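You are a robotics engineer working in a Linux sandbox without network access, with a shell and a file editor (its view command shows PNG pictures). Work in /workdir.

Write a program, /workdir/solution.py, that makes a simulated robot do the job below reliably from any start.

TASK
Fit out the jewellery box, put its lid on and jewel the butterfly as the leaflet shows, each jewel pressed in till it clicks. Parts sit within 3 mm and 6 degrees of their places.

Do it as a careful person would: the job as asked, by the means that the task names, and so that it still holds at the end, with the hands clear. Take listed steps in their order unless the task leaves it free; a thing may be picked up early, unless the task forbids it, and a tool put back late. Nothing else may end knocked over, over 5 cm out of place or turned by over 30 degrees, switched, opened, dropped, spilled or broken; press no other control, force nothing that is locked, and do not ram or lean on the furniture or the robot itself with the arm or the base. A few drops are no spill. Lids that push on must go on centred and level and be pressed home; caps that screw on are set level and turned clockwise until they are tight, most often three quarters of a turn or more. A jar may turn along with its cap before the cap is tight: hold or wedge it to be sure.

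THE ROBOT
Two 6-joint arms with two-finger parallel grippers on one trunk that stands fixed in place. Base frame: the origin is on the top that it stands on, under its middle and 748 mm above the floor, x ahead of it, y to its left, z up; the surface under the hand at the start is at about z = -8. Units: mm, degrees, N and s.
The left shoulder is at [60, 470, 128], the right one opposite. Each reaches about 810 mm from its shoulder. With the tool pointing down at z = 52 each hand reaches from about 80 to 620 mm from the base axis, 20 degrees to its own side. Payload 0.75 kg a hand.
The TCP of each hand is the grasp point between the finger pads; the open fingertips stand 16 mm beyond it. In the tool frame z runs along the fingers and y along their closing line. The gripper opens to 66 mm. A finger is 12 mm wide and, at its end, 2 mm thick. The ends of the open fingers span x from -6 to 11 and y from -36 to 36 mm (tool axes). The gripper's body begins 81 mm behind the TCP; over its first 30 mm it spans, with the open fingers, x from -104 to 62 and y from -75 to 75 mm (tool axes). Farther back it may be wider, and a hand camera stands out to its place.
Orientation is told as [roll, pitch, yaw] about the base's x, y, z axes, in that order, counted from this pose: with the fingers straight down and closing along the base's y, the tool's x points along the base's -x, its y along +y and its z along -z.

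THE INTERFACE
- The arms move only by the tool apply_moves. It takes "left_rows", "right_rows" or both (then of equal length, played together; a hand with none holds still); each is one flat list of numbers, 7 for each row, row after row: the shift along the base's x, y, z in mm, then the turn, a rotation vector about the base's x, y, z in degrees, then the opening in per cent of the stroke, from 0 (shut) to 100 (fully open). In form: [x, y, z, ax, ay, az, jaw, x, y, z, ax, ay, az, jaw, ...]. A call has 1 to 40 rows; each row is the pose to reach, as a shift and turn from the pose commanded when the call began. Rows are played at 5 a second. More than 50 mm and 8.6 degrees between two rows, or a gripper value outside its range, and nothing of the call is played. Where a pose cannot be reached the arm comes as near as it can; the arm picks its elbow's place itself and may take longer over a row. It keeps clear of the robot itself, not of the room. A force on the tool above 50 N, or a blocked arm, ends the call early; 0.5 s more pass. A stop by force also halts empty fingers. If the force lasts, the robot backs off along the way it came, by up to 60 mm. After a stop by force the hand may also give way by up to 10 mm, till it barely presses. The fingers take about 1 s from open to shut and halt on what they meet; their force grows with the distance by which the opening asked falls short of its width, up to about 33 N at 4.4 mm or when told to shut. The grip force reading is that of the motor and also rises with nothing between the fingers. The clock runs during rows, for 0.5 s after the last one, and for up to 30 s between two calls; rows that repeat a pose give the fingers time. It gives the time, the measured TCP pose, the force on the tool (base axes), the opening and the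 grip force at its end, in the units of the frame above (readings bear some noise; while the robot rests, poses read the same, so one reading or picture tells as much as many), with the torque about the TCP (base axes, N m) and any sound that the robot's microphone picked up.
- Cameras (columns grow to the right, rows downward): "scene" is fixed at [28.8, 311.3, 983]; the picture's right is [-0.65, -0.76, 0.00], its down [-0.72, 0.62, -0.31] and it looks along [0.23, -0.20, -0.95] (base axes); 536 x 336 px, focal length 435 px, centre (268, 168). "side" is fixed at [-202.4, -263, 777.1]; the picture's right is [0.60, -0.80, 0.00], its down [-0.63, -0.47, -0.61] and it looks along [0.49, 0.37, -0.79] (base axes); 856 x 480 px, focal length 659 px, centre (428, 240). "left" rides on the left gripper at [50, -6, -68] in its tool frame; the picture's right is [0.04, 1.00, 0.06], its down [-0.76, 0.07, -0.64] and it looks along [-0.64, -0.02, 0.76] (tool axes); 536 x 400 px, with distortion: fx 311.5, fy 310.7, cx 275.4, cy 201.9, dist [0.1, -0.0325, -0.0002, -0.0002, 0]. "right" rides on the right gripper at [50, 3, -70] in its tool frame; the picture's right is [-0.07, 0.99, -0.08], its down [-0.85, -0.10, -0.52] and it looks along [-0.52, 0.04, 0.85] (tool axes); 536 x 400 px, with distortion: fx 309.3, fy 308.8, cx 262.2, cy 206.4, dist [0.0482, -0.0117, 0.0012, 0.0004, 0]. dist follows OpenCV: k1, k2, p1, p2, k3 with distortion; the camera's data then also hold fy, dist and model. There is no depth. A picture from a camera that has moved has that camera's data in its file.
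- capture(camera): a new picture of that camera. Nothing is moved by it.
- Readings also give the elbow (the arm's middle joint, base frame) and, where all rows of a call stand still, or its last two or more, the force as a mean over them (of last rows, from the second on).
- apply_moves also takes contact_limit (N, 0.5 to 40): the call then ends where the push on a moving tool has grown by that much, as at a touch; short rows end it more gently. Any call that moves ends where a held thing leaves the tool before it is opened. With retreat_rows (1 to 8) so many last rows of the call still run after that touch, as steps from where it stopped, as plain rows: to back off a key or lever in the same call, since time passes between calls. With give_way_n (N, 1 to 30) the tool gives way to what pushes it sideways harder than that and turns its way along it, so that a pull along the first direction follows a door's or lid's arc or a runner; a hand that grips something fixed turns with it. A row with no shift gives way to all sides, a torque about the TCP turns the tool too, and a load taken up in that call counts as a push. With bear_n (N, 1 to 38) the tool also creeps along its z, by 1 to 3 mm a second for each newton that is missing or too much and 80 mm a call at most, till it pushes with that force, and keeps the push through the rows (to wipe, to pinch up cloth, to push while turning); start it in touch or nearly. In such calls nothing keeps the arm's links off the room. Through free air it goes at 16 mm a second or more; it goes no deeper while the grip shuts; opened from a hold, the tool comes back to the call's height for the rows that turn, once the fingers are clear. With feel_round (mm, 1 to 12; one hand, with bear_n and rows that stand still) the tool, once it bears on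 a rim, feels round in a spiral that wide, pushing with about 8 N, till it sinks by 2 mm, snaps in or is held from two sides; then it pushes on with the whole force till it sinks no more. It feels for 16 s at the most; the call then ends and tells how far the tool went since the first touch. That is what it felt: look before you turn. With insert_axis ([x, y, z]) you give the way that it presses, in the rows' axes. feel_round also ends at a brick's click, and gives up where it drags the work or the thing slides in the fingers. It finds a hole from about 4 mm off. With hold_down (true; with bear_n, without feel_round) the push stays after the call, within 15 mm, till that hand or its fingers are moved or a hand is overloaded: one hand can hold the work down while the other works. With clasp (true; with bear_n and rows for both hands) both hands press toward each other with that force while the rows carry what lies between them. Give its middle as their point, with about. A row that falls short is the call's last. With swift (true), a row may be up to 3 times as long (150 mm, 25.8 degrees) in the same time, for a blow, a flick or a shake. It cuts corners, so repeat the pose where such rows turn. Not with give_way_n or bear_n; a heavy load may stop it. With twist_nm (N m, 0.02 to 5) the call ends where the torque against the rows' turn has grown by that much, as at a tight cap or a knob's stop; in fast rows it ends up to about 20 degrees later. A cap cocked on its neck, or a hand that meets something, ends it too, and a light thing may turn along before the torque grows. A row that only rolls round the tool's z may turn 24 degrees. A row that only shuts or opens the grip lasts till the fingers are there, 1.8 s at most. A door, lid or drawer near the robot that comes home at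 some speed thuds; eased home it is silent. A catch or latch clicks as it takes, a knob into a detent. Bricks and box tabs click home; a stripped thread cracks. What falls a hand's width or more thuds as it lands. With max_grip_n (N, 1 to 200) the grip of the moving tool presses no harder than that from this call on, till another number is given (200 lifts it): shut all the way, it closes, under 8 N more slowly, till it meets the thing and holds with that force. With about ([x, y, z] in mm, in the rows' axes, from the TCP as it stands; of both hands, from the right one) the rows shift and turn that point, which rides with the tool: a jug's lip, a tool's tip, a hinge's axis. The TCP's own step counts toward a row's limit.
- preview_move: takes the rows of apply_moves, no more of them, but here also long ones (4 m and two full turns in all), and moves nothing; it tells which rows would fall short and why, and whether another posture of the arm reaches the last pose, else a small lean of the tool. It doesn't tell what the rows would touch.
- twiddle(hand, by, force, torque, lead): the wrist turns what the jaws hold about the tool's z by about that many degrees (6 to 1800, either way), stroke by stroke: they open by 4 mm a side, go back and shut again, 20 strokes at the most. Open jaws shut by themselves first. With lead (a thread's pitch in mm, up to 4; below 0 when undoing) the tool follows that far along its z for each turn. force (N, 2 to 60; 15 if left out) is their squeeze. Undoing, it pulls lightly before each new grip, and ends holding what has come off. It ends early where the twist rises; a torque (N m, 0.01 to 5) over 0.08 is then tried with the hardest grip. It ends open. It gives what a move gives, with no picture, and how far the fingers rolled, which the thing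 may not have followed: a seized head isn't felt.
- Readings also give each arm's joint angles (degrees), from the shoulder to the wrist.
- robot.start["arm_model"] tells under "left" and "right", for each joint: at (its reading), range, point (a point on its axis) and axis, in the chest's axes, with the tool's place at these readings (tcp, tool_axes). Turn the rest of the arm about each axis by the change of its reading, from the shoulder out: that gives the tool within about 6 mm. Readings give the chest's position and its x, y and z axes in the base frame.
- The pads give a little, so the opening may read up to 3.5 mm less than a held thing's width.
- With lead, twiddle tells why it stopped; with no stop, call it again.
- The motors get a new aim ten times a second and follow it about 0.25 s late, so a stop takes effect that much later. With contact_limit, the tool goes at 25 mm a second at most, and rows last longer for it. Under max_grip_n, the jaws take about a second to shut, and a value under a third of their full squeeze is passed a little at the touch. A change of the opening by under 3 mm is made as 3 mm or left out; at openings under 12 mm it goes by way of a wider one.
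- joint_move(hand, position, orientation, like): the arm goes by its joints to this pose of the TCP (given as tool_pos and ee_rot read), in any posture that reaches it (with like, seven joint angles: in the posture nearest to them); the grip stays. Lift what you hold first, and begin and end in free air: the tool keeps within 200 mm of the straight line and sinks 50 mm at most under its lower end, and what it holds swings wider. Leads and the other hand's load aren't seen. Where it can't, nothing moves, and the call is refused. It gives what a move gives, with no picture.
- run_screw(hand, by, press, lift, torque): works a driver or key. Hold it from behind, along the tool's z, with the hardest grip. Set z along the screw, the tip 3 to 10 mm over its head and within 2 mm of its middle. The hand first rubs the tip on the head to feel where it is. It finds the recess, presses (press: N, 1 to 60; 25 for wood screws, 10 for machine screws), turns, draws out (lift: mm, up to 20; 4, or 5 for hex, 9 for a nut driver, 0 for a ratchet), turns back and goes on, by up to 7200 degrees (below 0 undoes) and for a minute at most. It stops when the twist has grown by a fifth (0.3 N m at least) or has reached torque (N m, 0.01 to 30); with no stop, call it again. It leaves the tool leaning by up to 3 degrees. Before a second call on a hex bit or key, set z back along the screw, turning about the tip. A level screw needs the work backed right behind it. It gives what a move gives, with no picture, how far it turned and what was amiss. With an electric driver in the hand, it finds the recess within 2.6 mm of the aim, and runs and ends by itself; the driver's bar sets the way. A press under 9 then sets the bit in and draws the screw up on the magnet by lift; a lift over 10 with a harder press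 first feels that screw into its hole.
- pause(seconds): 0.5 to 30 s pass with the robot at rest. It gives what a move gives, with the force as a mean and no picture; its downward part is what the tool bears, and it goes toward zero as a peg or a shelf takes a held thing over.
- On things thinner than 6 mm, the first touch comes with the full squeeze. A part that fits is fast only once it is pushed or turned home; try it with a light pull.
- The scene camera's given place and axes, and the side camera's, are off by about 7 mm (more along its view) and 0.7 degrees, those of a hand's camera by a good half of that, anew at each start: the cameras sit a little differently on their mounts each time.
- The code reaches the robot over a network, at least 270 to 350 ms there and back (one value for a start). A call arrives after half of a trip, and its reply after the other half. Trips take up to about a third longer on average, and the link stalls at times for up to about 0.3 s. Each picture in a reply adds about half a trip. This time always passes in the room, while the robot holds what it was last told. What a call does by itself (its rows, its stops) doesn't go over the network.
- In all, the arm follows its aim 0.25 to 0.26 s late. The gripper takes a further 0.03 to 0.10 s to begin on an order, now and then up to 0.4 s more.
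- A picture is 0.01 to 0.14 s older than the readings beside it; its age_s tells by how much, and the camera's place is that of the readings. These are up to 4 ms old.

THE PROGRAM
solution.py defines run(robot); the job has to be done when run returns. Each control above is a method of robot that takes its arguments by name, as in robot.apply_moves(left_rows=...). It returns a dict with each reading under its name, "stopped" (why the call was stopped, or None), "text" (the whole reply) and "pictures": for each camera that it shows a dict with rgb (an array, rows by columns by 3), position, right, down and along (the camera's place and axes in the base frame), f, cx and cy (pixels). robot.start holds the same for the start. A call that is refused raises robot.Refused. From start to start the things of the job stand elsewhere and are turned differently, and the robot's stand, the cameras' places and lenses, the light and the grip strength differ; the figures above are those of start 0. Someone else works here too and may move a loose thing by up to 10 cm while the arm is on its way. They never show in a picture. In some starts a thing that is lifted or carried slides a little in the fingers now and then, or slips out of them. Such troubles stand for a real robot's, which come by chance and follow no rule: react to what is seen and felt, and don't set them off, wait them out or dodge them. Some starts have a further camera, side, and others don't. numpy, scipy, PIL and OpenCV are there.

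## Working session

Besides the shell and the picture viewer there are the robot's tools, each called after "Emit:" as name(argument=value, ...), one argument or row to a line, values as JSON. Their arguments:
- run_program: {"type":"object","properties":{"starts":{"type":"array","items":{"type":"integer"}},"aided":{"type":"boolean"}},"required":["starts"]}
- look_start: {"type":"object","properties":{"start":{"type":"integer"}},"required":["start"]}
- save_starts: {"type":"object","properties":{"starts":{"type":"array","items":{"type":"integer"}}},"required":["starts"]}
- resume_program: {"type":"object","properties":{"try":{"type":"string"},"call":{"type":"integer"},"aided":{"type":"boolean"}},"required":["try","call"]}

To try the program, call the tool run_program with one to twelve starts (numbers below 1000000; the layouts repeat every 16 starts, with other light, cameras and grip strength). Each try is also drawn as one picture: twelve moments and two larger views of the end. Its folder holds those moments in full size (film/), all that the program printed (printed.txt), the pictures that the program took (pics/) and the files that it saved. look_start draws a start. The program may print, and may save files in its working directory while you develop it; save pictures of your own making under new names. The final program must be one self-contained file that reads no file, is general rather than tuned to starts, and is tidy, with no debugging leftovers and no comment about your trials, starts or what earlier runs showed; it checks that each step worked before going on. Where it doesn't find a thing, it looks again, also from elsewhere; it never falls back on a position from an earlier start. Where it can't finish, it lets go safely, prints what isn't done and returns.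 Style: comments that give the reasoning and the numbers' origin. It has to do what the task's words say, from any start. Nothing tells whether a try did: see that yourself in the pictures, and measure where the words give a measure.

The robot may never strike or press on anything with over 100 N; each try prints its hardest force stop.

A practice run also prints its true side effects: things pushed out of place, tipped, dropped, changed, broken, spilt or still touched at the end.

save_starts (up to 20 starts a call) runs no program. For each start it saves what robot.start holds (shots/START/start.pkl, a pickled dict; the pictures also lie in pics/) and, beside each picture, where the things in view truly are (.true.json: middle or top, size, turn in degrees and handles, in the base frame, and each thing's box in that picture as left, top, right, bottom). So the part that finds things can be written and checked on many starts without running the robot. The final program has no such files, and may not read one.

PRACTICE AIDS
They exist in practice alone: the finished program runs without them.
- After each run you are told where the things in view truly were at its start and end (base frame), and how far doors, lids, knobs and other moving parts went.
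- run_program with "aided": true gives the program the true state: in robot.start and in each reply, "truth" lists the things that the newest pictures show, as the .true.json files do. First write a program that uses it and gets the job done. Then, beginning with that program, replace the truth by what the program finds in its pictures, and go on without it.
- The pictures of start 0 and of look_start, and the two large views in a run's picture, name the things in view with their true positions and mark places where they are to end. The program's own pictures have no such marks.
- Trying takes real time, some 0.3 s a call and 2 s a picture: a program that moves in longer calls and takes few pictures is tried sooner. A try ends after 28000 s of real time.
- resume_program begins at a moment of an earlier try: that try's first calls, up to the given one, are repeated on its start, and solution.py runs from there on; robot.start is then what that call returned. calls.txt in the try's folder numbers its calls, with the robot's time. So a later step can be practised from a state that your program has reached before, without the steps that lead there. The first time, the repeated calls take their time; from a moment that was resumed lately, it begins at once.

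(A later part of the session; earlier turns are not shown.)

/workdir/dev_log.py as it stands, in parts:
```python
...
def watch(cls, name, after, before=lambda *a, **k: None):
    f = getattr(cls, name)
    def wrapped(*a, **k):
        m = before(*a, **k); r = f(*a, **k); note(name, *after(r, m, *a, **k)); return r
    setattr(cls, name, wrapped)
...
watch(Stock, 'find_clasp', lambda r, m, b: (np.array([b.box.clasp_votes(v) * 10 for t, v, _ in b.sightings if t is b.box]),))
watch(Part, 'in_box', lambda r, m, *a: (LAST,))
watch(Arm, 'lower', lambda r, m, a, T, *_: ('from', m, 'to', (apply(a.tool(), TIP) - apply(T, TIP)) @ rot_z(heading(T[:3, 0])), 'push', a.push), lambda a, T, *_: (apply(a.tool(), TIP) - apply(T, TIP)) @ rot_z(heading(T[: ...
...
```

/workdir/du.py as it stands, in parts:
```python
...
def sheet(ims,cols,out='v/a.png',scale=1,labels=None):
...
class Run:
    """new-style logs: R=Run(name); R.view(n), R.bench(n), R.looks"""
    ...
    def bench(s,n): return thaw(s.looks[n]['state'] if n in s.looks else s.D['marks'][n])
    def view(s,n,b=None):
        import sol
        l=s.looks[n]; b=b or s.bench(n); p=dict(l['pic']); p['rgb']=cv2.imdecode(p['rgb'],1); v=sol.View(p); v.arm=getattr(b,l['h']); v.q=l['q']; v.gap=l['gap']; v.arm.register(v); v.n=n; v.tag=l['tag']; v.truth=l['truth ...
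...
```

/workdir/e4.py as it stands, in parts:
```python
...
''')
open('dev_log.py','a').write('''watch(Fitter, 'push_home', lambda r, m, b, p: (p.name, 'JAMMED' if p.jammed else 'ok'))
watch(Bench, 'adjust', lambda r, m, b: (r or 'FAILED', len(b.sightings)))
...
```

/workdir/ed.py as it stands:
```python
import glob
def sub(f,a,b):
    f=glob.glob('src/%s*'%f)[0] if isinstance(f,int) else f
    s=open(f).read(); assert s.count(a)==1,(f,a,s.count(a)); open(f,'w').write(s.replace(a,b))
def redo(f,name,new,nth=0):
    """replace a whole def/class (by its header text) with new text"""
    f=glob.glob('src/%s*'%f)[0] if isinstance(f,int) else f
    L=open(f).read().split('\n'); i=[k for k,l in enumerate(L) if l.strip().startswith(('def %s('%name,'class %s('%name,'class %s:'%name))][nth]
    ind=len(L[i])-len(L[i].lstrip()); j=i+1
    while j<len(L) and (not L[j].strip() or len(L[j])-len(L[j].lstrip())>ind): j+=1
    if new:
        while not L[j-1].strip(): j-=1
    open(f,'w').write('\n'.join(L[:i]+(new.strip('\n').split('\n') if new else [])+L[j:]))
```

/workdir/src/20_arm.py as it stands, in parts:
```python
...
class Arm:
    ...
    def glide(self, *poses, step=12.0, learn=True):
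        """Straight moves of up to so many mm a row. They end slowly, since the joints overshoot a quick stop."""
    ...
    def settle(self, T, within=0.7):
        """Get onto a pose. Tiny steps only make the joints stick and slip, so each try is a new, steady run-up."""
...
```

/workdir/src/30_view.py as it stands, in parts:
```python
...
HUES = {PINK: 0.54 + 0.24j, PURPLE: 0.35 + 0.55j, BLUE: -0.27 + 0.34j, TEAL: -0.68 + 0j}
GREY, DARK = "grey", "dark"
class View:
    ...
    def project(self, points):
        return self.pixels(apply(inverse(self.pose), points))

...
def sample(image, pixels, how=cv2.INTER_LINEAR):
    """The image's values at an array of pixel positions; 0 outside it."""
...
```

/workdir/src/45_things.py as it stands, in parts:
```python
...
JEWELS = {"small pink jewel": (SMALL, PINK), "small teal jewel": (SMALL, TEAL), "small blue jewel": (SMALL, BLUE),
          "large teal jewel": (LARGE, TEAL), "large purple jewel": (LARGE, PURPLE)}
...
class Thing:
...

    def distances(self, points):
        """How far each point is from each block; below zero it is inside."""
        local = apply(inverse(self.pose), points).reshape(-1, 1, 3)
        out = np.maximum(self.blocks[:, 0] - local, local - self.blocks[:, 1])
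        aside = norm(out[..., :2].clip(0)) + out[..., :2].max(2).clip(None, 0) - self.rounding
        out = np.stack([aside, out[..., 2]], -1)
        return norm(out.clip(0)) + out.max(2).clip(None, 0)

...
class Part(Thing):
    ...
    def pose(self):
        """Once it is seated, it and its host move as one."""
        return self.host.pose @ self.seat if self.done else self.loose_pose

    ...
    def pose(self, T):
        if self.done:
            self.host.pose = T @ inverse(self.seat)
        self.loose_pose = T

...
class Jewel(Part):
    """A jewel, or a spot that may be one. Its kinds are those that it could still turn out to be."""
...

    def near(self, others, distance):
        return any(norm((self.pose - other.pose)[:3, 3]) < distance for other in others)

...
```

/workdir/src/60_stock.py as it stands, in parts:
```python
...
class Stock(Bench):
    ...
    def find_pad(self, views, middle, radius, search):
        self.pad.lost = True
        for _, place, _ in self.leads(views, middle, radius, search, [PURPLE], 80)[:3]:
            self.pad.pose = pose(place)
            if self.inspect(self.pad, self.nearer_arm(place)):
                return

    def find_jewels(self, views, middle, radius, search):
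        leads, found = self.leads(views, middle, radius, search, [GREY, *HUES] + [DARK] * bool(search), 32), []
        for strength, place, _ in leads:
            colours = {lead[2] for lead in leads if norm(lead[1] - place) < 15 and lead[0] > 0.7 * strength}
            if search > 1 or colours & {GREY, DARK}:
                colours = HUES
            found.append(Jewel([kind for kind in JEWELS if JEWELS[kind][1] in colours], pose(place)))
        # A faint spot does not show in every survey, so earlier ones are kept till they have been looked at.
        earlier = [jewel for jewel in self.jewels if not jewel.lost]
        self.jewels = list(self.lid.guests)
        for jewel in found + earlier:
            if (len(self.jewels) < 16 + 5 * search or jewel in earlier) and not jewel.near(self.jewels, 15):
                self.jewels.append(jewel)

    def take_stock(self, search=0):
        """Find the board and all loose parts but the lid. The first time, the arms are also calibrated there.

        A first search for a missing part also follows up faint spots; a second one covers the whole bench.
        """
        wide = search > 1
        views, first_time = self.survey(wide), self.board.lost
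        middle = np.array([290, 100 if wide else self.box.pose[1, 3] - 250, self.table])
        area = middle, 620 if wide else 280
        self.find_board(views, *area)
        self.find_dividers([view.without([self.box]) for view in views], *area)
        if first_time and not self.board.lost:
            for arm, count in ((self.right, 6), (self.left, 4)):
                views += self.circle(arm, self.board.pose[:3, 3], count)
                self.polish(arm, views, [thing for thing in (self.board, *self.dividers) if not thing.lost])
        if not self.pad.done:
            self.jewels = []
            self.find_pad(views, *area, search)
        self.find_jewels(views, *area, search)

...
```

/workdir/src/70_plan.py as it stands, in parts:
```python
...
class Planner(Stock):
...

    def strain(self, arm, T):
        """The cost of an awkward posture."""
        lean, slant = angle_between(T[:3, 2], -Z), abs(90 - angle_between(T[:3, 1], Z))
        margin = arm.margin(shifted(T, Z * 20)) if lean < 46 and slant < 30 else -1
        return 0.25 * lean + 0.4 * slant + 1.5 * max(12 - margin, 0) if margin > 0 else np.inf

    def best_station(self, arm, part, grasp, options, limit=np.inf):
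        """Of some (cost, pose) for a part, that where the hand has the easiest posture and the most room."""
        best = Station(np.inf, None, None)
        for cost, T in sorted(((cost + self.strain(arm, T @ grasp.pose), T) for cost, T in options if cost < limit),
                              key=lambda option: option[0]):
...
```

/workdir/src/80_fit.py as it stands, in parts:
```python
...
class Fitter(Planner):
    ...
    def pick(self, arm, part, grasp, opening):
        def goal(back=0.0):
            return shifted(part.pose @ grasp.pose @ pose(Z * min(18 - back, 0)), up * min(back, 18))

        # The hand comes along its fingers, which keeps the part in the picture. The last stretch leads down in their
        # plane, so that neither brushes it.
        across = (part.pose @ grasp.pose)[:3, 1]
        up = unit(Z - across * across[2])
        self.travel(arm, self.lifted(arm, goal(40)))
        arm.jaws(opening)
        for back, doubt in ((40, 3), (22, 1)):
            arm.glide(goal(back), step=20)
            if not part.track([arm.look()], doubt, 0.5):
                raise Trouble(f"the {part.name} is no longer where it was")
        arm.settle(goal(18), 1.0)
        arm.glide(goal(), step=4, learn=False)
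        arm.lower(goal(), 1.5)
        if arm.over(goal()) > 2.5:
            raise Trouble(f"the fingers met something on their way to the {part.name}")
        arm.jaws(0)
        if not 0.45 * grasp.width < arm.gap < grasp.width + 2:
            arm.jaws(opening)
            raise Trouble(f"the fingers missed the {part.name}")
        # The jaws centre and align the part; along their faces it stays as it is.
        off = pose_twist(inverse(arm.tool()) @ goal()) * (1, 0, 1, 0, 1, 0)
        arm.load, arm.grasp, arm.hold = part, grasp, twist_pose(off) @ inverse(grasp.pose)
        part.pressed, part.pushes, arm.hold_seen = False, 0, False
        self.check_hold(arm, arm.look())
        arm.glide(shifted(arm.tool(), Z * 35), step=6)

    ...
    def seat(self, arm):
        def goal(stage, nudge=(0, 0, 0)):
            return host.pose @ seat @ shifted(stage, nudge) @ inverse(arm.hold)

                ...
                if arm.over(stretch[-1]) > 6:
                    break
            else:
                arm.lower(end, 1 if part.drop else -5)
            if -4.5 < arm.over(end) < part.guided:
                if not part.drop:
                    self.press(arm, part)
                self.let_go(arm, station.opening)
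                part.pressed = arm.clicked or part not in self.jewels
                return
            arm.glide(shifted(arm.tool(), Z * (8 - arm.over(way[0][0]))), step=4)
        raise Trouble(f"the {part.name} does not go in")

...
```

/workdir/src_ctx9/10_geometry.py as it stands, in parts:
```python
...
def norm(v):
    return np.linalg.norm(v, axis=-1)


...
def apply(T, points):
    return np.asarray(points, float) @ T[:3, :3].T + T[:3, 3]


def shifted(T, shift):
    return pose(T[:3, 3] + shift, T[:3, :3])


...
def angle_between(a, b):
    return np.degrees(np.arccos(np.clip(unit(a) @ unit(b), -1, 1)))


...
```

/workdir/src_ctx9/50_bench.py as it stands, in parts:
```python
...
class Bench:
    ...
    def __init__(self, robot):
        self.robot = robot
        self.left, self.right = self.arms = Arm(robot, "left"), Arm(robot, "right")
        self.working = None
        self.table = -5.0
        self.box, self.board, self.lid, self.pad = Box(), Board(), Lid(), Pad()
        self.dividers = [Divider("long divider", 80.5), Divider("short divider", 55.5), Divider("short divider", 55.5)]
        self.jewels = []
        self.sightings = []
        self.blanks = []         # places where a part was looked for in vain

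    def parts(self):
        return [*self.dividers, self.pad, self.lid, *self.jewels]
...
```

```bash
cd /workdir && export OMP_NUM_THREADS=1 && python3 - <<'E'
from ed import *
redo(60,'find_jewels','''
    def find_jewels(self, views, middle, radius, search):
        # A faint spot does not show in every survey, so earlier ones are kept till they have been looked at.
        self.jewels = [jewel for jewel in self.jewels if not jewel.lost]
        most = len(self.jewels) - len(self.lid.guests) + 16 + 5 * search
        leads = self.leads(views, middle, radius, search, [GREY, *HUES] + [DARK] * bool(search), 32)
        for strength, place, _ in leads:
            colours = {lead[2] for lead in leads if norm(lead[1] - place) < 15 and lead[0] > 0.7 * strength}
            if search > 1 or colours & {GREY, DARK}:
                colours = HUES
            jewel = Jewel([kind for kind in JEWELS if JEWELS[kind][1] in colours], pose(place))
            if len(self.jewels) < most and not jewel.near(self.jewels, 15):
                self.jewels.append(jewel)
''')
sub(60,'''        if not self.pad.done:
            self.jewels = []
            self.find_pad(views, *area, search)
''','''        if wide or not self.pad.done:
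            self.jewels = list(self.lid.guests)
        if not self.pad.done:
            self.find_pad(views, *area, search)
''')
sub(45,'''    def near(self, others, distance):''','''    def distances(self, points):
        """A grey spot may be no jewel at all, so it is kept clear of but never bars the way."""
        return super().distances(points).clip(1 if len(self.kinds) == len(JEWELS) else -np.inf)

    def near(self, others, distance):''')
sub(50,'''        self.blanks = []         # places where a part was looked for in vain
''','''        self.blanks = []         # places where a part was looked for in vain
        self.failures = []       # poses of a hand at which a grip or a fitting went wrong
''')
redo(70,'strain','''
    def strain(self, arm, T):
        """The cost of an awkward posture, and of one that is within 50 mm or 50 degrees of a failure."""
        lean, slant = angle_between(T[:3, 2], -Z), abs(90 - angle_between(T[:3, 1], Z))
        margin = arm.margin(shifted(T, Z * 20)) if lean < 46 and slant < 30 else -1
        if margin <= 0:
            return np.inf
        likeness = sum(max(1 - np.linalg.norm((T - failure) * (0.8, 0.8, 0.8, 0.02)), 0) for failure in self.failures)
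        return 0.25 * lean + 0.4 * slant + 1.5 * max(12 - margin, 0) + 12 * likeness
''')
sub(80,'''        arm.settle(goal(18), 1.0)
        arm.glide(goal(), step=4, learn=False)
''','''        arm.settle(goal(18), 1.0)
        self.failures.append(goal())                 # until it has worked
        arm.glide(goal(), step=4, learn=False)
''')
sub(80,'''        # The jaws centre and align the part;''','''        self.failures.pop()
        # The jaws centre and align the part;''')
sub(80,'''                part.pressed = arm.clicked or part not in self.jewels
                return
''','''                part.pressed = arm.clicked or part not in self.jewels
                return
            self.failures += [end] * (tries == 0)
''')
sub('dev_log.py',"watch(Part, 'in_box', lambda r, m, *a: (LAST,))","watch(Part, 'in_host', lambda r, m, *a: (LAST,)); watch(Jewel, 'in_host', lambda r, m, *a: (LAST,))")
E
cat dev_log.py | sed -n 50,100p; grep -n "inspect\|take_stock\|====\|TROUB" runs/024_start91/notes.txt | grep -v "inspect.* True" | sed "s/'small pin', 'small tea', 'small blu', 'large tea', 'large pur'/all/; s/TRUE.*//" | cut -c1-160 | head -70; grep -B6 -A6 TROUB runs/024_start67/notes.txt | cut -c1-170
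```

```text
    SPY = Spy(robot)
    if 'RESUME' in globals():
        SPY.n = RESUME[0]; BENCH = Thawer(io.BytesIO(zlib.decompress(base64.b64decode(RESUME[1])))).load()
    else: BENCH = Fitter(SPY)
    return BENCH
def tru(part):
    T = [t for t in SPY.truth or [] if t['name'].endswith(part.name)]
    if not T or part.pose is None: return ''
    t = min(T, key=lambda t: norm(t['centre'] - part.pose[:3, 3]))
    return 'TRUE %s %s y%d t%d' % (t['name'][:9], np.array(t['centre'], int), t['yaw'], t['tilt'])
def where(p): return 'None' if p.pose is None else '%s y%.0f t%.0f' % (p.pose[:3, 3], heading(p.pose[:3, 0]), tilt(p.pose))
def watch(cls, name, after, before=lambda *a, **k: None):
    f = getattr(cls, name)
    def wrapped(*a, **k):
        m = before(*a, **k); r = f(*a, **k); note(name, *after(r, m, *a, **k)); return r
    setattr(cls, name, wrapped)
_best_fit = best_fit
def best_fit(fits, least):
    global LAST
    f = _best_fit(fits, least); g = f or max(fits, key=lambda f: f.share, default=None)
    LAST = g and '%.2f/%d %s' % (g.share, g.found, g.values[:6]); return f
_trouble = Trouble.__init__
def trouble_init(s, *a): note('TROUBLE', *a); _trouble(s, *a)
Trouble.__init__ = trouble_init
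watch(Thing, 'track', lambda r, m, t, v, d, *_: (t.name, d, r or 'FAILED', LAST))
watch(Stock, 'find_clasp', lambda r, m, b: (np.array([b.box.clasp_votes(v) * 10 for t, v, _ in b.sightings if t is b.box]),))
watch(Part, 'in_host', lambda r, m, *a: (LAST,)); watch(Jewel, 'in_host', lambda r, m, *a: (LAST,))
watch(Arm, 'lower', lambda r, m, a, T, *_: ('from', m, 'to', (apply(a.tool(), TIP) - apply(T, TIP)) @ rot_z(heading(T[:3, 0])), 'push', a.push), lambda a, T, *_: (apply(a.tool(), TIP) - apply(T, TIP)) @ rot_z(heading(T[:3, 0])))
watch(Stock, 'inspect', lambda r, m, b, p, a: (a.name, r or 'FAILED', [k[:9] for k in p.kinds], where(p), tru(p), 'off %s' % p.off_seat() if p.host and norm(p.off_seat()[:3]) < 30 else ''))
watch(Stock, 'locate', lambda r, m, b, t, *a: (t.name, where(t), tru(t)))
watch(Stock, 'take_stock', lambda r, m, b, *a, **k: ('; '.join('%s %s' % (t.name, 'LOST' if t.lost else where(t)) for t in (b.board, *b.dividers) if not getattr(t, 'done', 0)), ' '.join('%s%d' % (j.pose[:2, 3].astype(int), len(j.kinds)) for j in b.jewels if not j.done)))
watch(Planner, 'plan', lambda r, m, b, p: (r[0].name, 'lean', r[1].lean, 'at', apply(r[1].pose, TIP), 'cost', r[2].cost, 'open', r[2].opening, 'direct' if r[3] else 'VIA TABLE', '%.1fs' % (time.process_time() - m)), lambda *a: time.process_time())
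watch(Fitter, 'check_hold', lambda r, m, b, a, v, **k: ('gap', a.gap, LAST, '' if r else 'UNSEEN', 'slid', (a.hold - inverse(a.grasp.pose))[:3, 3], pose_twist(a.hold @ a.grasp.pose)[3:], tru(a.load)))
watch(Fitter, 'press', lambda r, m, b, a, p: ('push', LOG[-2]['r'][a.name + '_wrist_force'][2], 'off', apply(inverse(p.host.pose @ p.seat), (a.tool() @ a.hold)[:3, 3] if a.load else apply(a.tool(), TIP) - Z * p.hull[:, 2].max()), 'clicks', int(a.clicked)))
watch(Fitter, 'push_home', lambda r, m, b, p: (p.name, 'ok' if p.pressed else 'JAMMED'))
watch(Bench, 'adjust', lambda r, m, b: (r or 'FAILED', len(b.sightings)))
4:120 318s take_stock board [313.7 -55.6  -1.4] y-93 t0; long divider [329.8 -56.4  23.5] y88 t0; short divider [361.8 -15.9  23.4] y87 t0; short divider [391.8
7:120 318s ===== 0 long divider
24:171 449s ===== 1 short divider
41:213 552s ===== 2 short divider
58:254 646s ===== 3 ring pad
103:374 900s ===== 4 lid
115:434 1010s take_stock board [314.3 -56.2  -1.5] y-93 t0 [284 217]5 [385 131]5 [552 -21]2 [505   5]1 [ 376 -240]5 [542  41]1 [540   5]1 [ 328 -271]5 [532  -8]
117:434 1010s ===== 5 small pink jewel
118:439 1031s inspect left FAILED ['small pin'] [542.1  41.5  13.4] y0 t0 
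119:443 1042s inspect left FAILED ['small pin'] [540.1   5.2  13.4] y0 t0 
136:483 1132s ===== 6 small pink jewel
153:521 1222s ===== 7 small teal jewel
154:526 1243s inspect right FAILED ['small tea', 'large tea'] [552.2 -21.   13.4] y0 t0 
155:531 1261s inspect left FAILED ['small tea', 'large tea'] [517.9  15.3  13.4] y0 t0 
156:535 1270s inspect left FAILED ['small tea', 'large tea'] [519.9  43.5  13.4] y0 t0 
158:543 1292s inspect left FAILED [all] [284.5 217.9  65.3] y0 t0 
159:547 1303s inspect left FAILED [all] [385.4 131.2  65.3] y0 t0 
160:552 1321s inspect right FAILED [all] [ 376.7 -240.8   13.4] y0 t0 
161:556 1332s inspect right FAILED [all] [ 328.3 -271.1   13.4] y0 t0 
162:561 1351s inspect left FAILED ['small tea', 'small blu', 'large tea'] [538.   57.6  13.4] y0 t0 
163:578 1388s take_stock board [314.2 -56.1  -1.6] y-93 t0 [285 -11]2 [241 -51]2 [281 -95]2 [360 -19]5 [ 11 -31]5 [332 -59]5 [ 342 -287]5 [11 -1]5 [499  39]5 [5
181:626 1503s ===== 8 small teal jewel
203:677 1617s ===== 9 small blue jewel
204:682 1634s inspect right FAILED ['small blu'] [532.   -8.9  13.4] y0 t0 
205:687 1654s inspect left FAILED [all] [360.6 -19.3  13.4] y0 t0 
206:691 1667s inspect left FAILED [all] [ 11.7 -31.4  13.4] y0 t0 
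207:695 1680s inspect left FAILED [all] [332.4 -59.6  13.4] y0 t0 
208:700 1699s inspect right FAILED [all] [ 342.4 -287.5   13.4] y0 t0 
209:705 1720s inspect left FAILED [all] [11.7 -1.2 13.4] y0 t0 
210:709 1735s inspect left FAILED [all] [499.7  39.2  13.4] y0 t0 
211:714 1756s inspect right FAILED [all] [526.  -69.7  13.4] y0 t0 
212:718 1767s inspect right FAILED [all] [ 292.  -253.2   13.4] y0 t0 
213:722 1781s inspect right FAILED [all] [ 392.9 -295.6   13.4] y0 t0 
214:727 1801s inspect left FAILED [all] [497.7  79.5  13.4] y0 t0 
215:731 1818s inspect left FAILED [all] [390.8 -21.3  13.4] y0 t0 
216:736 1835s inspect right FAILED [all] [ 253.7 -295.6   13.4] y0 t0 
217:741 1850s inspect left FAILED [all] [281.5 199.4  65.5] y0 t0 
218:745 1864s inspect left FAILED [all] [11.7 51.3 13.4] y0 t0 
219:762 1904s take_stock board [314.5 -56.7  -1.7] y-93 t0 [ 235 -136]1 [281 -53]2 [243  -9]1 [ 279 -140]1 [ 431 -334]1 [410 138]5 [406 168]5 [257 156]5 [ 346 -
236:803 1999s ===== 10 small blue jewel
261:869 2148s ===== 11 large teal jewel
283:931 2288s ===== 12 large teal jewel
300:976 2386s ===== 13 large purple jewel
325:1041 2534s ===== 14 large purple jewel
326:1045 2544s inspect left FAILED ['large pur'] [505.8   5.2  13.4] y0 t0 
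327:1049 2554s inspect left FAILED [all] [410.8 138.6  65.2] y0 t0 
328:1053 2566s inspect left FAILED [all] [406.8 168.8  65.2] y0 t0 
329:1057 2576s inspect left FAILED [all] [257.5 156.7  65.2] y0 t0 
330:1063 2594s inspect right FAILED [all] [ 346.5 -302.    13.4] y0 t0 
331:1067 2607s inspect right FAILED [all] [ 358.6 -316.1   13.4] y0 t0 
333:1077 2644s inspect right FAILED [all] [ 388.8 -279.8   13.4] y0 t0 
334:1082 2663s inspect left FAILED [all] [378.5 229.3  65.2] y0 t0 
335:1086 2675s inspect left FAILED [all] [352.3 168.8  65.2] y0 t0 
336:1090 2688s inspect left FAILED [all] [11.7 -3.5 13.4] y0 t0 
337:1096 2710s inspect right FAILED [all] [ 338.4 -231.4   13.4] y0 t0 
338:1101 2731s inspect left FAILED [all] [330.3 -58.   13.4] y0 t0 
339:1118 2771s take_stock board [314.4 -56.8  -1.7] y-93 t0 [245  31]1 [279 246]5 [ 364 -275]5 [ 279 -307]5 [422 181]5 [ 413 -275]1 [390 127]5 [ 358 -315]5 [412
229 612s track box 1 True 1.00/116 [ 0.3 -0.1  0.   0.   0.  -0.1]
243 655s lower from [-1.  -1.1 12. ] to [-1.3 -0.4 11.2] push 17.30
246 662s check_hold gap 2.90 0.56/29 [ 0.4  0.1  2.   0.  -1.5 -0.1] UNSEEN slid [ 0.7 -0.  -0.9] [0.  0.7 0.1] TRUE short div [313  40 122] y-64 t26
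246 662s track box 3 True 0.99/157 [ 0.3  0.4 -0.2  0.   0.   0.2]
248 666s check_hold gap 2.90 0.60/31 [ 0.4  0.1  2.   0.  -1.5 -0.2] UNSEEN slid [ 0.7 -0.  -0.9] [0.  0.7 0.1] TRUE short div [314  40  86] y-63 t26
248 666s track box 1 True 0.98/113 [ 0.1 -0.4  0.2  0.   0.  -0.1]
248 666s TROUBLE the short divider has shifted in the fingers
251 673s check_hold gap 2.90 0.54/28 [ 0.4  0.1  3.1  0.  -0.9 -0.2] UNSEEN slid [ 0.7 -0.  -0.9] [0.  0.7 0.1] TRUE short div [129 -69  41] y-120 t22
255 682s lower from [-1.4  1.   9.7] to [-4.2  0.6  6.4] push 10.60
266 710s track box 4 True 0.95/647 [-0.7  1.1 -0.3 -0.   0.   0. ]
266 710s locate box [293.3  21.   -6.6] y-154 t0 TRUE walnut je [290  22  19] y-154 t0
271 726s inspect left True ['short div'] [134.6 -62.6   8.4] y60 t0 TRUE short div [132 -62   8] y-120 t0 
271 726s plan left lean 0 at [-22.   0.   4.] cost 0.14 open 14.00 direct 0.1s
```

```bash
cd /workdir && cat runs/0[12][0-9]_*/notes.txt | grep TROUBLE | sed 's/^[0-9]* [0-9]*s TROUBLE //' | cut -c1-60 | sort | uniq -c | sort -rn; grep -H "slipped\|left the\|leaves" runs/0[12][0-9]_*/notes.txt | cut -c1-200; ls -d runs/0[12][0-9]_* | wc -l; cat st3.py; python3 st3.py 02 2>&1 | tail -20; pgrep -f t49; ls -la fits*
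```

```text
     22 the jewel is no longer where it was
     17 the short divider has shifted in the fingers
     12 the short divider is nowhere to be seen
     12 the ring pad is no longer where it was
     12 the right arm fell short: out of reach
     11 the small pink jewel is nowhere to be seen
      9 the lid is no longer where it was
      9 the lid does not go in
      7 the ring pad is nowhere to be seen
      7 the fingers met something on their way to the jewel
      6 the ring pad has shifted in the fingers
      6 the long divider is nowhere to be seen
      5 the short divider does not go in
      4 the box is no longer where it was
      4 no hand can get at the jewel
      3 the ring pad does not go in
      3 the jewel has shifted in the fingers
      3 the clasp cannot be made out
      2 the long divider has shifted in the fingers
      2 the left arm fell short: stopped in row 6 (left hand): the h
      2 the jewel does not go in
      2 the fingers missed the jewel
      2 the fingers met something on their way to the short divider
      1 the ring pad has swivelled in the fingers
      1 the lid has swivelled in the fingers
      1 the left arm fell short: stopped in row 8 (left hand): the f
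      1 the left arm fell short: stopped in row 6 (left hand): the f
      1 the left arm fell short: stopped in row 40 (left hand): the 
      1 the left arm fell short: stopped in row 3 (left hand): the f
      1 the left arm fell short: stopped in row 2 (left hand): the h
      1 the left arm fell short: out of reach
      1 the fingers met something on their way to the ring pad
      1 the box is nowhere to be seen
      1 no hand can get at the ring pad
runs/020_start38/notes.txt:1048 2383s STOPPED stopped in row 2 (left hand): the held thing left the tool; the commanded pose is now the measured one ['jaws', 'pick', 'carry', 'fit', 'run', '<module>',
runs/020_start38/notes.txt:1048 2383s TROUBLE the left arm fell short: stopped in row 2 (left hand): the held thing left the tool; the commanded pose is now the measured one
runs/021_start33/notes.txt:353 879s STOPPED stopped in row 6 (left hand): the held thing left the tool; the commanded pose is now the measured one ['glide', 'pick', 'carry', 'fit', 'run', '<module>', 
runs/021_start33/notes.txt:353 879s TROUBLE the left arm fell short: stopped in row 6 (left hand): the held thing left the tool; the commanded pose is now the measured one
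runs/022_start75/notes.txt:611 1511s STOPPED stopped in row 6 (left hand): the held thing left the tool; the commanded pose is now the measured one ['glide', 'pick', 'carry', 'fit', 'run', '<module>',
runs/022_start75/notes.txt:611 1511s TROUBLE the left arm fell short: stopped in row 6 (left hand): the held thing left the tool; the commanded pose is now the measured one
92
# true motion of the load in the fingers between successive looks (from truth, 1 mm resolution)
from du import *; from sol import *; import sys,glob,os
np.set_printoptions(precision=1)
for d in sorted(glob.glob('runs/%s*'%sys.argv[1])):
    r=os.path.basename(d); R=Run(r); prev=None
    for n in sorted(R.calls):
        l=R.calls[n]
        if l['kind']!='look':
            if 'lower' in l['tag'] or 'jaws' in l['tag'] or l['tag'][:2]==['glide','seat']: prev=None
            if l['r']['stopped'] and 'left the tool' in l['r']['stopped']: print(r,n,'LEFT TOOL',l['tag'][:3])
            continue
        b=R.bench(n); a=getattr(b,l['h'])
        if not a.load: prev=None; continue
        T=[t for t in l['truth'] or [] if t['name'].endswith(a.load.name)]
        if not T: continue
        t=min(T,key=lambda t:norm(t['centre']-a.load.pose[:3,3])); e=t['centre']-(a.tool()@inverse(a.grasp.pose))[:3,3]
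        if norm(e)>25: continue
        e=np.r_[e,t['tilt']-tilt(a.tool()@inverse(a.grasp.pose))]
        if prev is not None and (abs(e[2]-prev[2])>2.4 or abs(e[3]-prev[3])>4 or norm(e[:2]-prev[:2])>5): print(r,n,a.load.name,l['tag'][:2],e-prev)
        prev=e
023_start81 921 jewel ['aim', 'seat'] [ 2.8  4.2  1.  -0.4]
023_start81 995 jewel ['set_down', 'carry'] [-0.   1.1  0.6  7.1]
023_start85 341 ring pad ['aim', 'seat'] [  0.6   0.3   0.4 -11.6]
023_start90 236 short divider ['set_down', 'recover'] [ 2.9 -0.9  2.6 -2.1]
023_start90 287 short divider ['set_down', 'recover'] [ 3.3 -2.   1.5  5.9]
023_start90 339 short divider ['set_down', 'recover'] [ 3.8 -2.3  1.6  5.1]
023_start90 382 short divider ['set_down', 'recover'] [ 2.6 -2.1  1.6  6.2]
023_start90 426 short divider ['set_down', 'recover'] [ 3.7 -1.2  1.   6. ]
023_start90 468 short divider ['set_down', 'recover'] [ 3.6 -1.8  0.9  6.1]
024_start102 831 jewel ['set_down', 'carry'] [-2.1 -0.1  0.7  5.5]
024_start106 539 jewel ['set_down', 'carry'] [-0.9 -1.5  0.2 10.1]
024_start74 220 short divider ['aim', 'seat'] [-4.4 -2.8  1.3 -0.2]
024_start74 716 jewel ['set_down', 'carry'] [-0.1  0.2 -0.2  5.4]
024_start87 338 lid ['aim', 'seat'] [-1.8  0.1 -1.7 16. ]
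024_start87 341 lid ['set_down', 'recover'] [  3.2   0.2  -0.7 -29.8]
024_start89 269 ring pad ['set_down', 'carry'] [-0.2  0.7 -6.   1.8]
024_start92 221 short divider ['aim', 'seat'] [ 1.9  5.   0.  -0.9]
024_start92 299 lid ['aim', 'seat'] [-1.1 -2.6 -6.8  0.8]
024_start94 1234 jewel ['set_down', 'carry'] [-0.8  0.5  0.4  5.2]
024_start97 268 ring pad ['set_down', 'carry'] [ 1.4 -0.1  0.1  4.6]
10071
10073
-rw-r--r-- 1 agent agent 2116671 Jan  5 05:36 fits0.pkl
-rw-r--r-- 1 agent agent 2172660 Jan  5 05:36 fits1.pkl
```

```bash
cd /workdir && cat src/40_shapes.py; awk 'length>120{print FILENAME": "FNR": "length}' src/*.py; pgrep -f t49; ls -la fits*; cat o0.txt o1.txt
```

```text
# ---------------------------------------------------------------------------------------------
# The kit. Its sizes are measured from rectified hand-camera pictures of the parts.
# ---------------------------------------------------------------------------------------------

# Box: origin under its middle, x along it, the clasp toward -y. Pairs of ribs form 5 mm slots.
BOX_X, BOX_Y, BOX_TOP, WALL, FLOOR, SLOT_X = 90.0, 65.0, 50.0, 9.0, 10.0, 28.7
INNER_X, INNER_Y = BOX_X - WALL, BOX_Y - WALL
BOX_BLOCKS = [((-BOX_X, -BOX_Y, 0), (BOX_X, -INNER_Y, BOX_TOP)), ((-BOX_X, INNER_Y, 0), (BOX_X, BOX_Y, BOX_TOP)),
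              ((-BOX_X, -BOX_Y, 0), (-INNER_X, BOX_Y, BOX_TOP)), ((INNER_X, -BOX_Y, 0), (BOX_X, BOX_Y, BOX_TOP)),
              ((-BOX_X, -BOX_Y, 0), (BOX_X, BOX_Y, FLOOR))]

# Lid: origin in the middle of the wings' face, the head toward +y. The body is its handle.
LID_HOLES = np.array([(side * x, y, 0) for x, y in ((30, 20), (26, -16), (58, 10), (62, 38), (50, -34))
                      for side in (1, -1)], float)
HOLE_RADIUS = 3.55
LID_FACE, LID_ON_BOX = 16.5, 60.5        # the face's height when the lid lies on the table, and on the box
HANDLE_BLOCK = ((-9, -36, 0), (9, 30, 23))
# A right wing: a point inside it, and the outline's distance from there at every 10 degrees.
WINGS = [((46, 26), [36.7, 38.3, 40.7, 44.0, 47.2, 45.6, 40.0, 35.3, 31.9, 29.5, 27.7, 26.5,
                     25.8, 25.5, 25.9, 26.9, 28.4, 30.4, 33.0, 36.0, 38.2, 41.5, 40.6, 35.8,
                     31.2, 28.9, 27.8, 27.6, 28.4, 30.1, 32.8, 35.0, 36.0, 35.7, 35.5, 35.9]),
         ((39, -27), [31.9, 30.7, 29.7, 28.1, 26.5, 24.8, 23.6, 23.1, 23.1, 23.7, 25.0, 27.2,
                      31.7, 36.1, 37.7, 33.4, 30.8, 29.4, 26.7, 24.5, 22.7, 21.7, 21.1, 21.2,
                      21.7, 22.9, 24.5, 26.5, 29.0, 31.6, 34.6, 36.4, 36.4, 35.9, 35.1, 33.6])]

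# Board on which the parts come: origin under its middle; it has loose holes for the jewels' pegs.
BOARD_X, BOARD_Y, BOARD_TOP = 102.0, 92.0, 11.0
BOARD_HOLES = grid((-84, -42, 0, 42, 84), (-72, -30), (BOARD_TOP,))

# Outline of the +y finger as its camera sees it (tool frame, jaws shut): back, tip, inner edge.
FINGER = np.array([(17.8, 25.5, -37.8), (7.0, 1.5, 16.1), (6.9, 0.1, 16.1), (-2.9, 0, 15.85), (-24.7, 6.1, -44.1)])
MIRROR_X, MIRROR_Y = np.array([-1, 1, 1]), np.array([1, -1, 1])


def with_mirror_image(edges, mirror):
    return join(edges, (edges[0] * mirror, -edges[1] * mirror, edges[2]))


def finger_edges(gap):
    return with_mirror_image(line_edges(FINGER + Y * gap / 2, -BRIGHTER, 1.5), MIRROR_Y)


def box_edges(eye):
    # The box's edges are rounded off, so they show a little inside its true size. The rim is seen against the
    # box's own darker side where that shows, else against the mat.
    points, directions, _ = rectangle_edges(BOX_X - 0.15, BOX_Y - 0.15, BOX_TOP)
    outward = np.cross(directions, Z)
    side_shows = ((eye - points) * outward).sum(1) > 0
    edges = [(points - 0.4 * outward * side_shows[:, None], directions, np.where(side_shows, BRIGHTER, REDDER)),
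             rectangle_edges(INNER_X + 0.2, INNER_Y + 0.2, BOX_TOP),
             rectangle_edges(INNER_X + 0.2, INNER_Y + 0.2, FLOOR + 0.3, BRIGHTER),
             rectangle_edges(BOX_X - 0.4, BOX_Y - 0.4, 1.8, REDDER, 8)]
    edges += [line_edges([corner, corner + Z * BOX_TOP])
              for corner in grid((-1, 1), (-1, 1)) * (BOX_X - 0.4, BOX_Y - 0.4, 0)]
    return unhidden(join(*edges), eye, [(np.add(low, 0.6), np.add(high, -0.6)) for low, high in BOX_BLOCKS])


def wing_edges():
    edges = []
    for middle, radii in WINGS:
        outline = CubicSpline(np.arange(37) * 10, radii + radii[:1], bc_type="periodic")
        points = ring(1, 72) * outline(np.arange(72) * 5)[:, None] + (*middle, 0)
        directions = unit(np.roll(points, -1, 0) - np.roll(points, 1, 0))
        # Close to the body the wings run into each other and have no outline.
        keep = (points[:, 0] > 13) & ((np.abs(points[:, 1]) > 5) | (points[:, 0] > 44))
        edges.append(select((points, directions, np.full(72, BRIGHTER)), keep))
    return with_mirror_image(join(*edges), MIRROR_X)


BUTTERFLY = join(wing_edges(), *[circle_edges(hole, HOLE_RADIUS, 12, -BRIGHTER) for hole in LID_HOLES])


def lid_edges(eye):
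    return unhidden(BUTTERFLY, eye, [HANDLE_BLOCK])


def board_edges(eye):
    return join(rectangle_edges(BOARD_X, BOARD_Y, BOARD_TOP),
                *[circle_edges(hole, HOLE_RADIUS, 12, -BRIGHTER) for hole in BOARD_HOLES])


# The loose parts have their origins in their middles.
DIVIDER_HALF, DIVIDER_TOP = 2.0, 14.0
PAD_HALVES = np.array([22.5, 25.0, 15.5])
PAD_BLOCK = grid((-22.5, 22.5), (-24.5, 24.5), (-15.5, 4.5))
BALL = np.vstack([ring(np.cos(a), 16, np.sin(a)) for a in np.radians([0, 22, 45, 68, 90])])
PAD_ROLLS = [np.vstack([BALL * 5.8 + corner for corner in grid((-16.5, 16.5), (y - 2.6, y + 2.6), (8.5,))])
             for y in (-16.7, 0, 16.7)]
# A jewel's origin is in the middle of its metal bezel; the peg is under that and the coloured crown on top.
BEZEL, PEG_RADIUS, PEG_END = 4.5, 3.0, 10.5
SMALL, LARGE = 9.0, 12.0


def divider_edges(half):
    """The light top face of a divider; that of the long one is parted by its notches."""
    notches = np.add.outer((-SLOT_X, SLOT_X), (-3.8, 3.8)).ravel() if half > 70 else []
    edges = []
    for a, b in np.reshape([-half, *notches, half], (-1, 2)):
        corners = np.array([(a, -1, 1), (b, -1, 1), (b, 1, 1), (a, 1, 1), (a, -1, 1)]) * (1, DIVIDER_HALF, DIVIDER_TOP)
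        # Only the short ends tell where it is along its length, so their points lie closer.
        edges += [line_edges(corners[k:k + 2], BRIGHTER, 0.7 if k % 2 else 4) for k in range(4)]
    return join(*edges)


def pad_edges(eye, in_cell=False):
    """The pad's purple outline, and its rolls, which are lighter than their grooves and than the gaps in its cell."""
    block = Outline(PAD_BLOCK, eye)
    rolls = [Outline(points, eye) for points in sorted(PAD_ROLLS, key=lambda points: norm(points.mean(0) - eye))]
    rim = block.edges(PURPLE, 2.5)
    edges = [] if in_cell else [select(rim, ~np.any([roll.covers(rim) for roll in rolls], 0))]
    for k, roll in enumerate(rolls):
        rim = roll.edges(PURPLE, 2.5)
        inner = np.any([other.covers(rim) for other in [block] + rolls[k + 1:]], 0) | in_cell
        rim[2][inner] = BRIGHTER
        hidden = [nearer.covers(rim) for nearer in rolls[:k]] + [inner & (eye[2] < 0.3 * norm(eye))]
        edges.append(select(rim, ~np.any(hidden, 0)))
    return join(*edges)


def jewel_edges(radius, colour, eye):
    stone, foot = radius - 1.1, 0.96 * radius
    crown = Outline(np.vstack([ring(stone, 32, BEZEL), ring(0.8 * stone, 16, BEZEL + 0.32 * radius),
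                               ring(0.42 * stone, 8, BEZEL + 0.44 * radius)]), eye)
    bezel = Outline(np.vstack([ring(radius, 32, BEZEL), ring(foot, 32, -BEZEL)]), eye)
    peg = Outline(np.vstack([ring(PEG_RADIUS, 16, -BEZEL), ring(PEG_RADIUS, 16, 1.4 - PEG_END),
                             ring(PEG_RADIUS - 1, 8, 0.4 - PEG_END)]), eye)
    top, middle, bottom = crown.edges(colour, 1.2), bezel.edges(ANY, 2.2), peg.edges(ANY, 1.8)
    if eye[2] > BEZEL:
        # Close to the bright rim, the bezel's own faint outline would be taken for it.
        by_rim = Outline(ring(radius + 1.5, 16, BEZEL), eye).covers(middle)
        return join(top, select(middle, ~by_rim), select(bottom, ~bezel.covers(bottom)))
    girdle = circle_edges(Z * BEZEL, radius, 48, colour)
    back = line_edges(ring(foot, 32, -BEZEL)[::-1], ANY, 1.4, closed=True)
    return join(select(top, ~bezel.covers(top)), select(girdle, crown.covers(girdle) & (girdle[0] @ (eye * [1, 1, 0]) > 0)),
                select(middle, np.abs(middle[0][:, 2]) < BEZEL - 0.1), select(back, ~peg.covers(back)), bottom)
src/40_shapes.py: 135: 124
src/45_things.py: 221: 121
src/70_plan.py: 58: 121
src/70_plan.py: 82: 121
10071
10073
-rw-r--r-- 1 agent agent 2116671 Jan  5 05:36 fits0.pkl
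-rw-r--r-- 1 agent agent 2172660 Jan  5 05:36 fits1.pkl
```

```bash
cd /workdir && export OMP_NUM_THREADS=1 && for d in runs/024_*; do echo -n "$d "; grep "inspect.*ring pad.* off" $d/notes.txt | tail -1 | sed 's/inspect.*TRUE//' | cut -c1-150; done; python3 - <<'E'
from du import *; from sol import *; import glob,os
ims=[];L=[]
for d in sorted(glob.glob('runs/024_*')):
    R=Run(os.path.basename(d)); n=[n for n,l in R.looks.items() if 'review' in l['tag']][-1]; b=R.bench(n); ns=sorted(R.looks); n0=ns[ns.index(n)-1]
    v=R.view(n0,b); b=R.bench(ns[ns.index(n)+1])
    P=apply(b.box.pose,np.stack(np.broadcast_arrays(np.arange(-40,40,.25),np.arange(10,-70,-.25)[:,None],37.),-1))
    im=np.clip(sample(v.rgb,v.project(P))*1.4,0,255).astype(np.uint8).copy(); cv2.rectangle(im,(70,56),(250,256),(255,255,0),1); ims.append(im); L.append(d[5:])
sheet(ims,4,labels=L)
E
```

```text
runs/024_start102 307 761s  purple ri [323 193  20] y-26 t0 off [ 0.2 -0.   2.1  0.1 -0.1  1.5]
runs/024_start106 337 844s  purple ri [184 184  25] y-83 t0 off [-1.4  0.2  2.1 -0.1  0.   1.6]
runs/024_start67 339 897s  purple ri [277  48  19] y28 t0 off [-0.3 -0.9  1.2  0.  -0.   1.9]
runs/024_start74 298 741s  purple ri [183 179  25] y-86 t0 off [ 1.7 -1.2  1.7 -0.  -0.  -1.8]
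runs/024_start85 275 692s  purple ri [248   7  17] y-90 t0 off [ 1.6  0.7  2.3 -0.1 -0.  -1.7]
runs/024_start87 315 784s  purple ri [326 224  20] y-90 t0 off [ 1.5  0.2  1.2  0.1  0.  -0.1]
runs/024_start89 309 783s  purple ri [346 175  18] y-179 t0 off [-0.2 -0.9  1.8  0.  -0.1  0.1]
runs/024_start90 333 807s  purple ri [184 184  25] y-84 t0 off [-1.3  0.8  1.7 -0.1  0.1  1. ]
runs/024_start91 368 891s  purple ri [342 167  24] y162 t0 off [ 0.2  1.2  1.6 -0.3 -0.1 -2.3]
runs/024_start92 276 707s  purple ri [269  35  18] y-9 t0 off [ 1.1  0.2  1.3  0.1  0.1 -0.5]
runs/024_start94 411 1052s  purple ri [251 229  22] y-84 t0 off [ 0.8  2.4  1.4 -0.1  0.   0.1]
runs/024_start97 363 919s  purple ri [315 203  23] y-5 t0 off [-1.3 -0.6  1.   0.1 -0.  -0.8]
```

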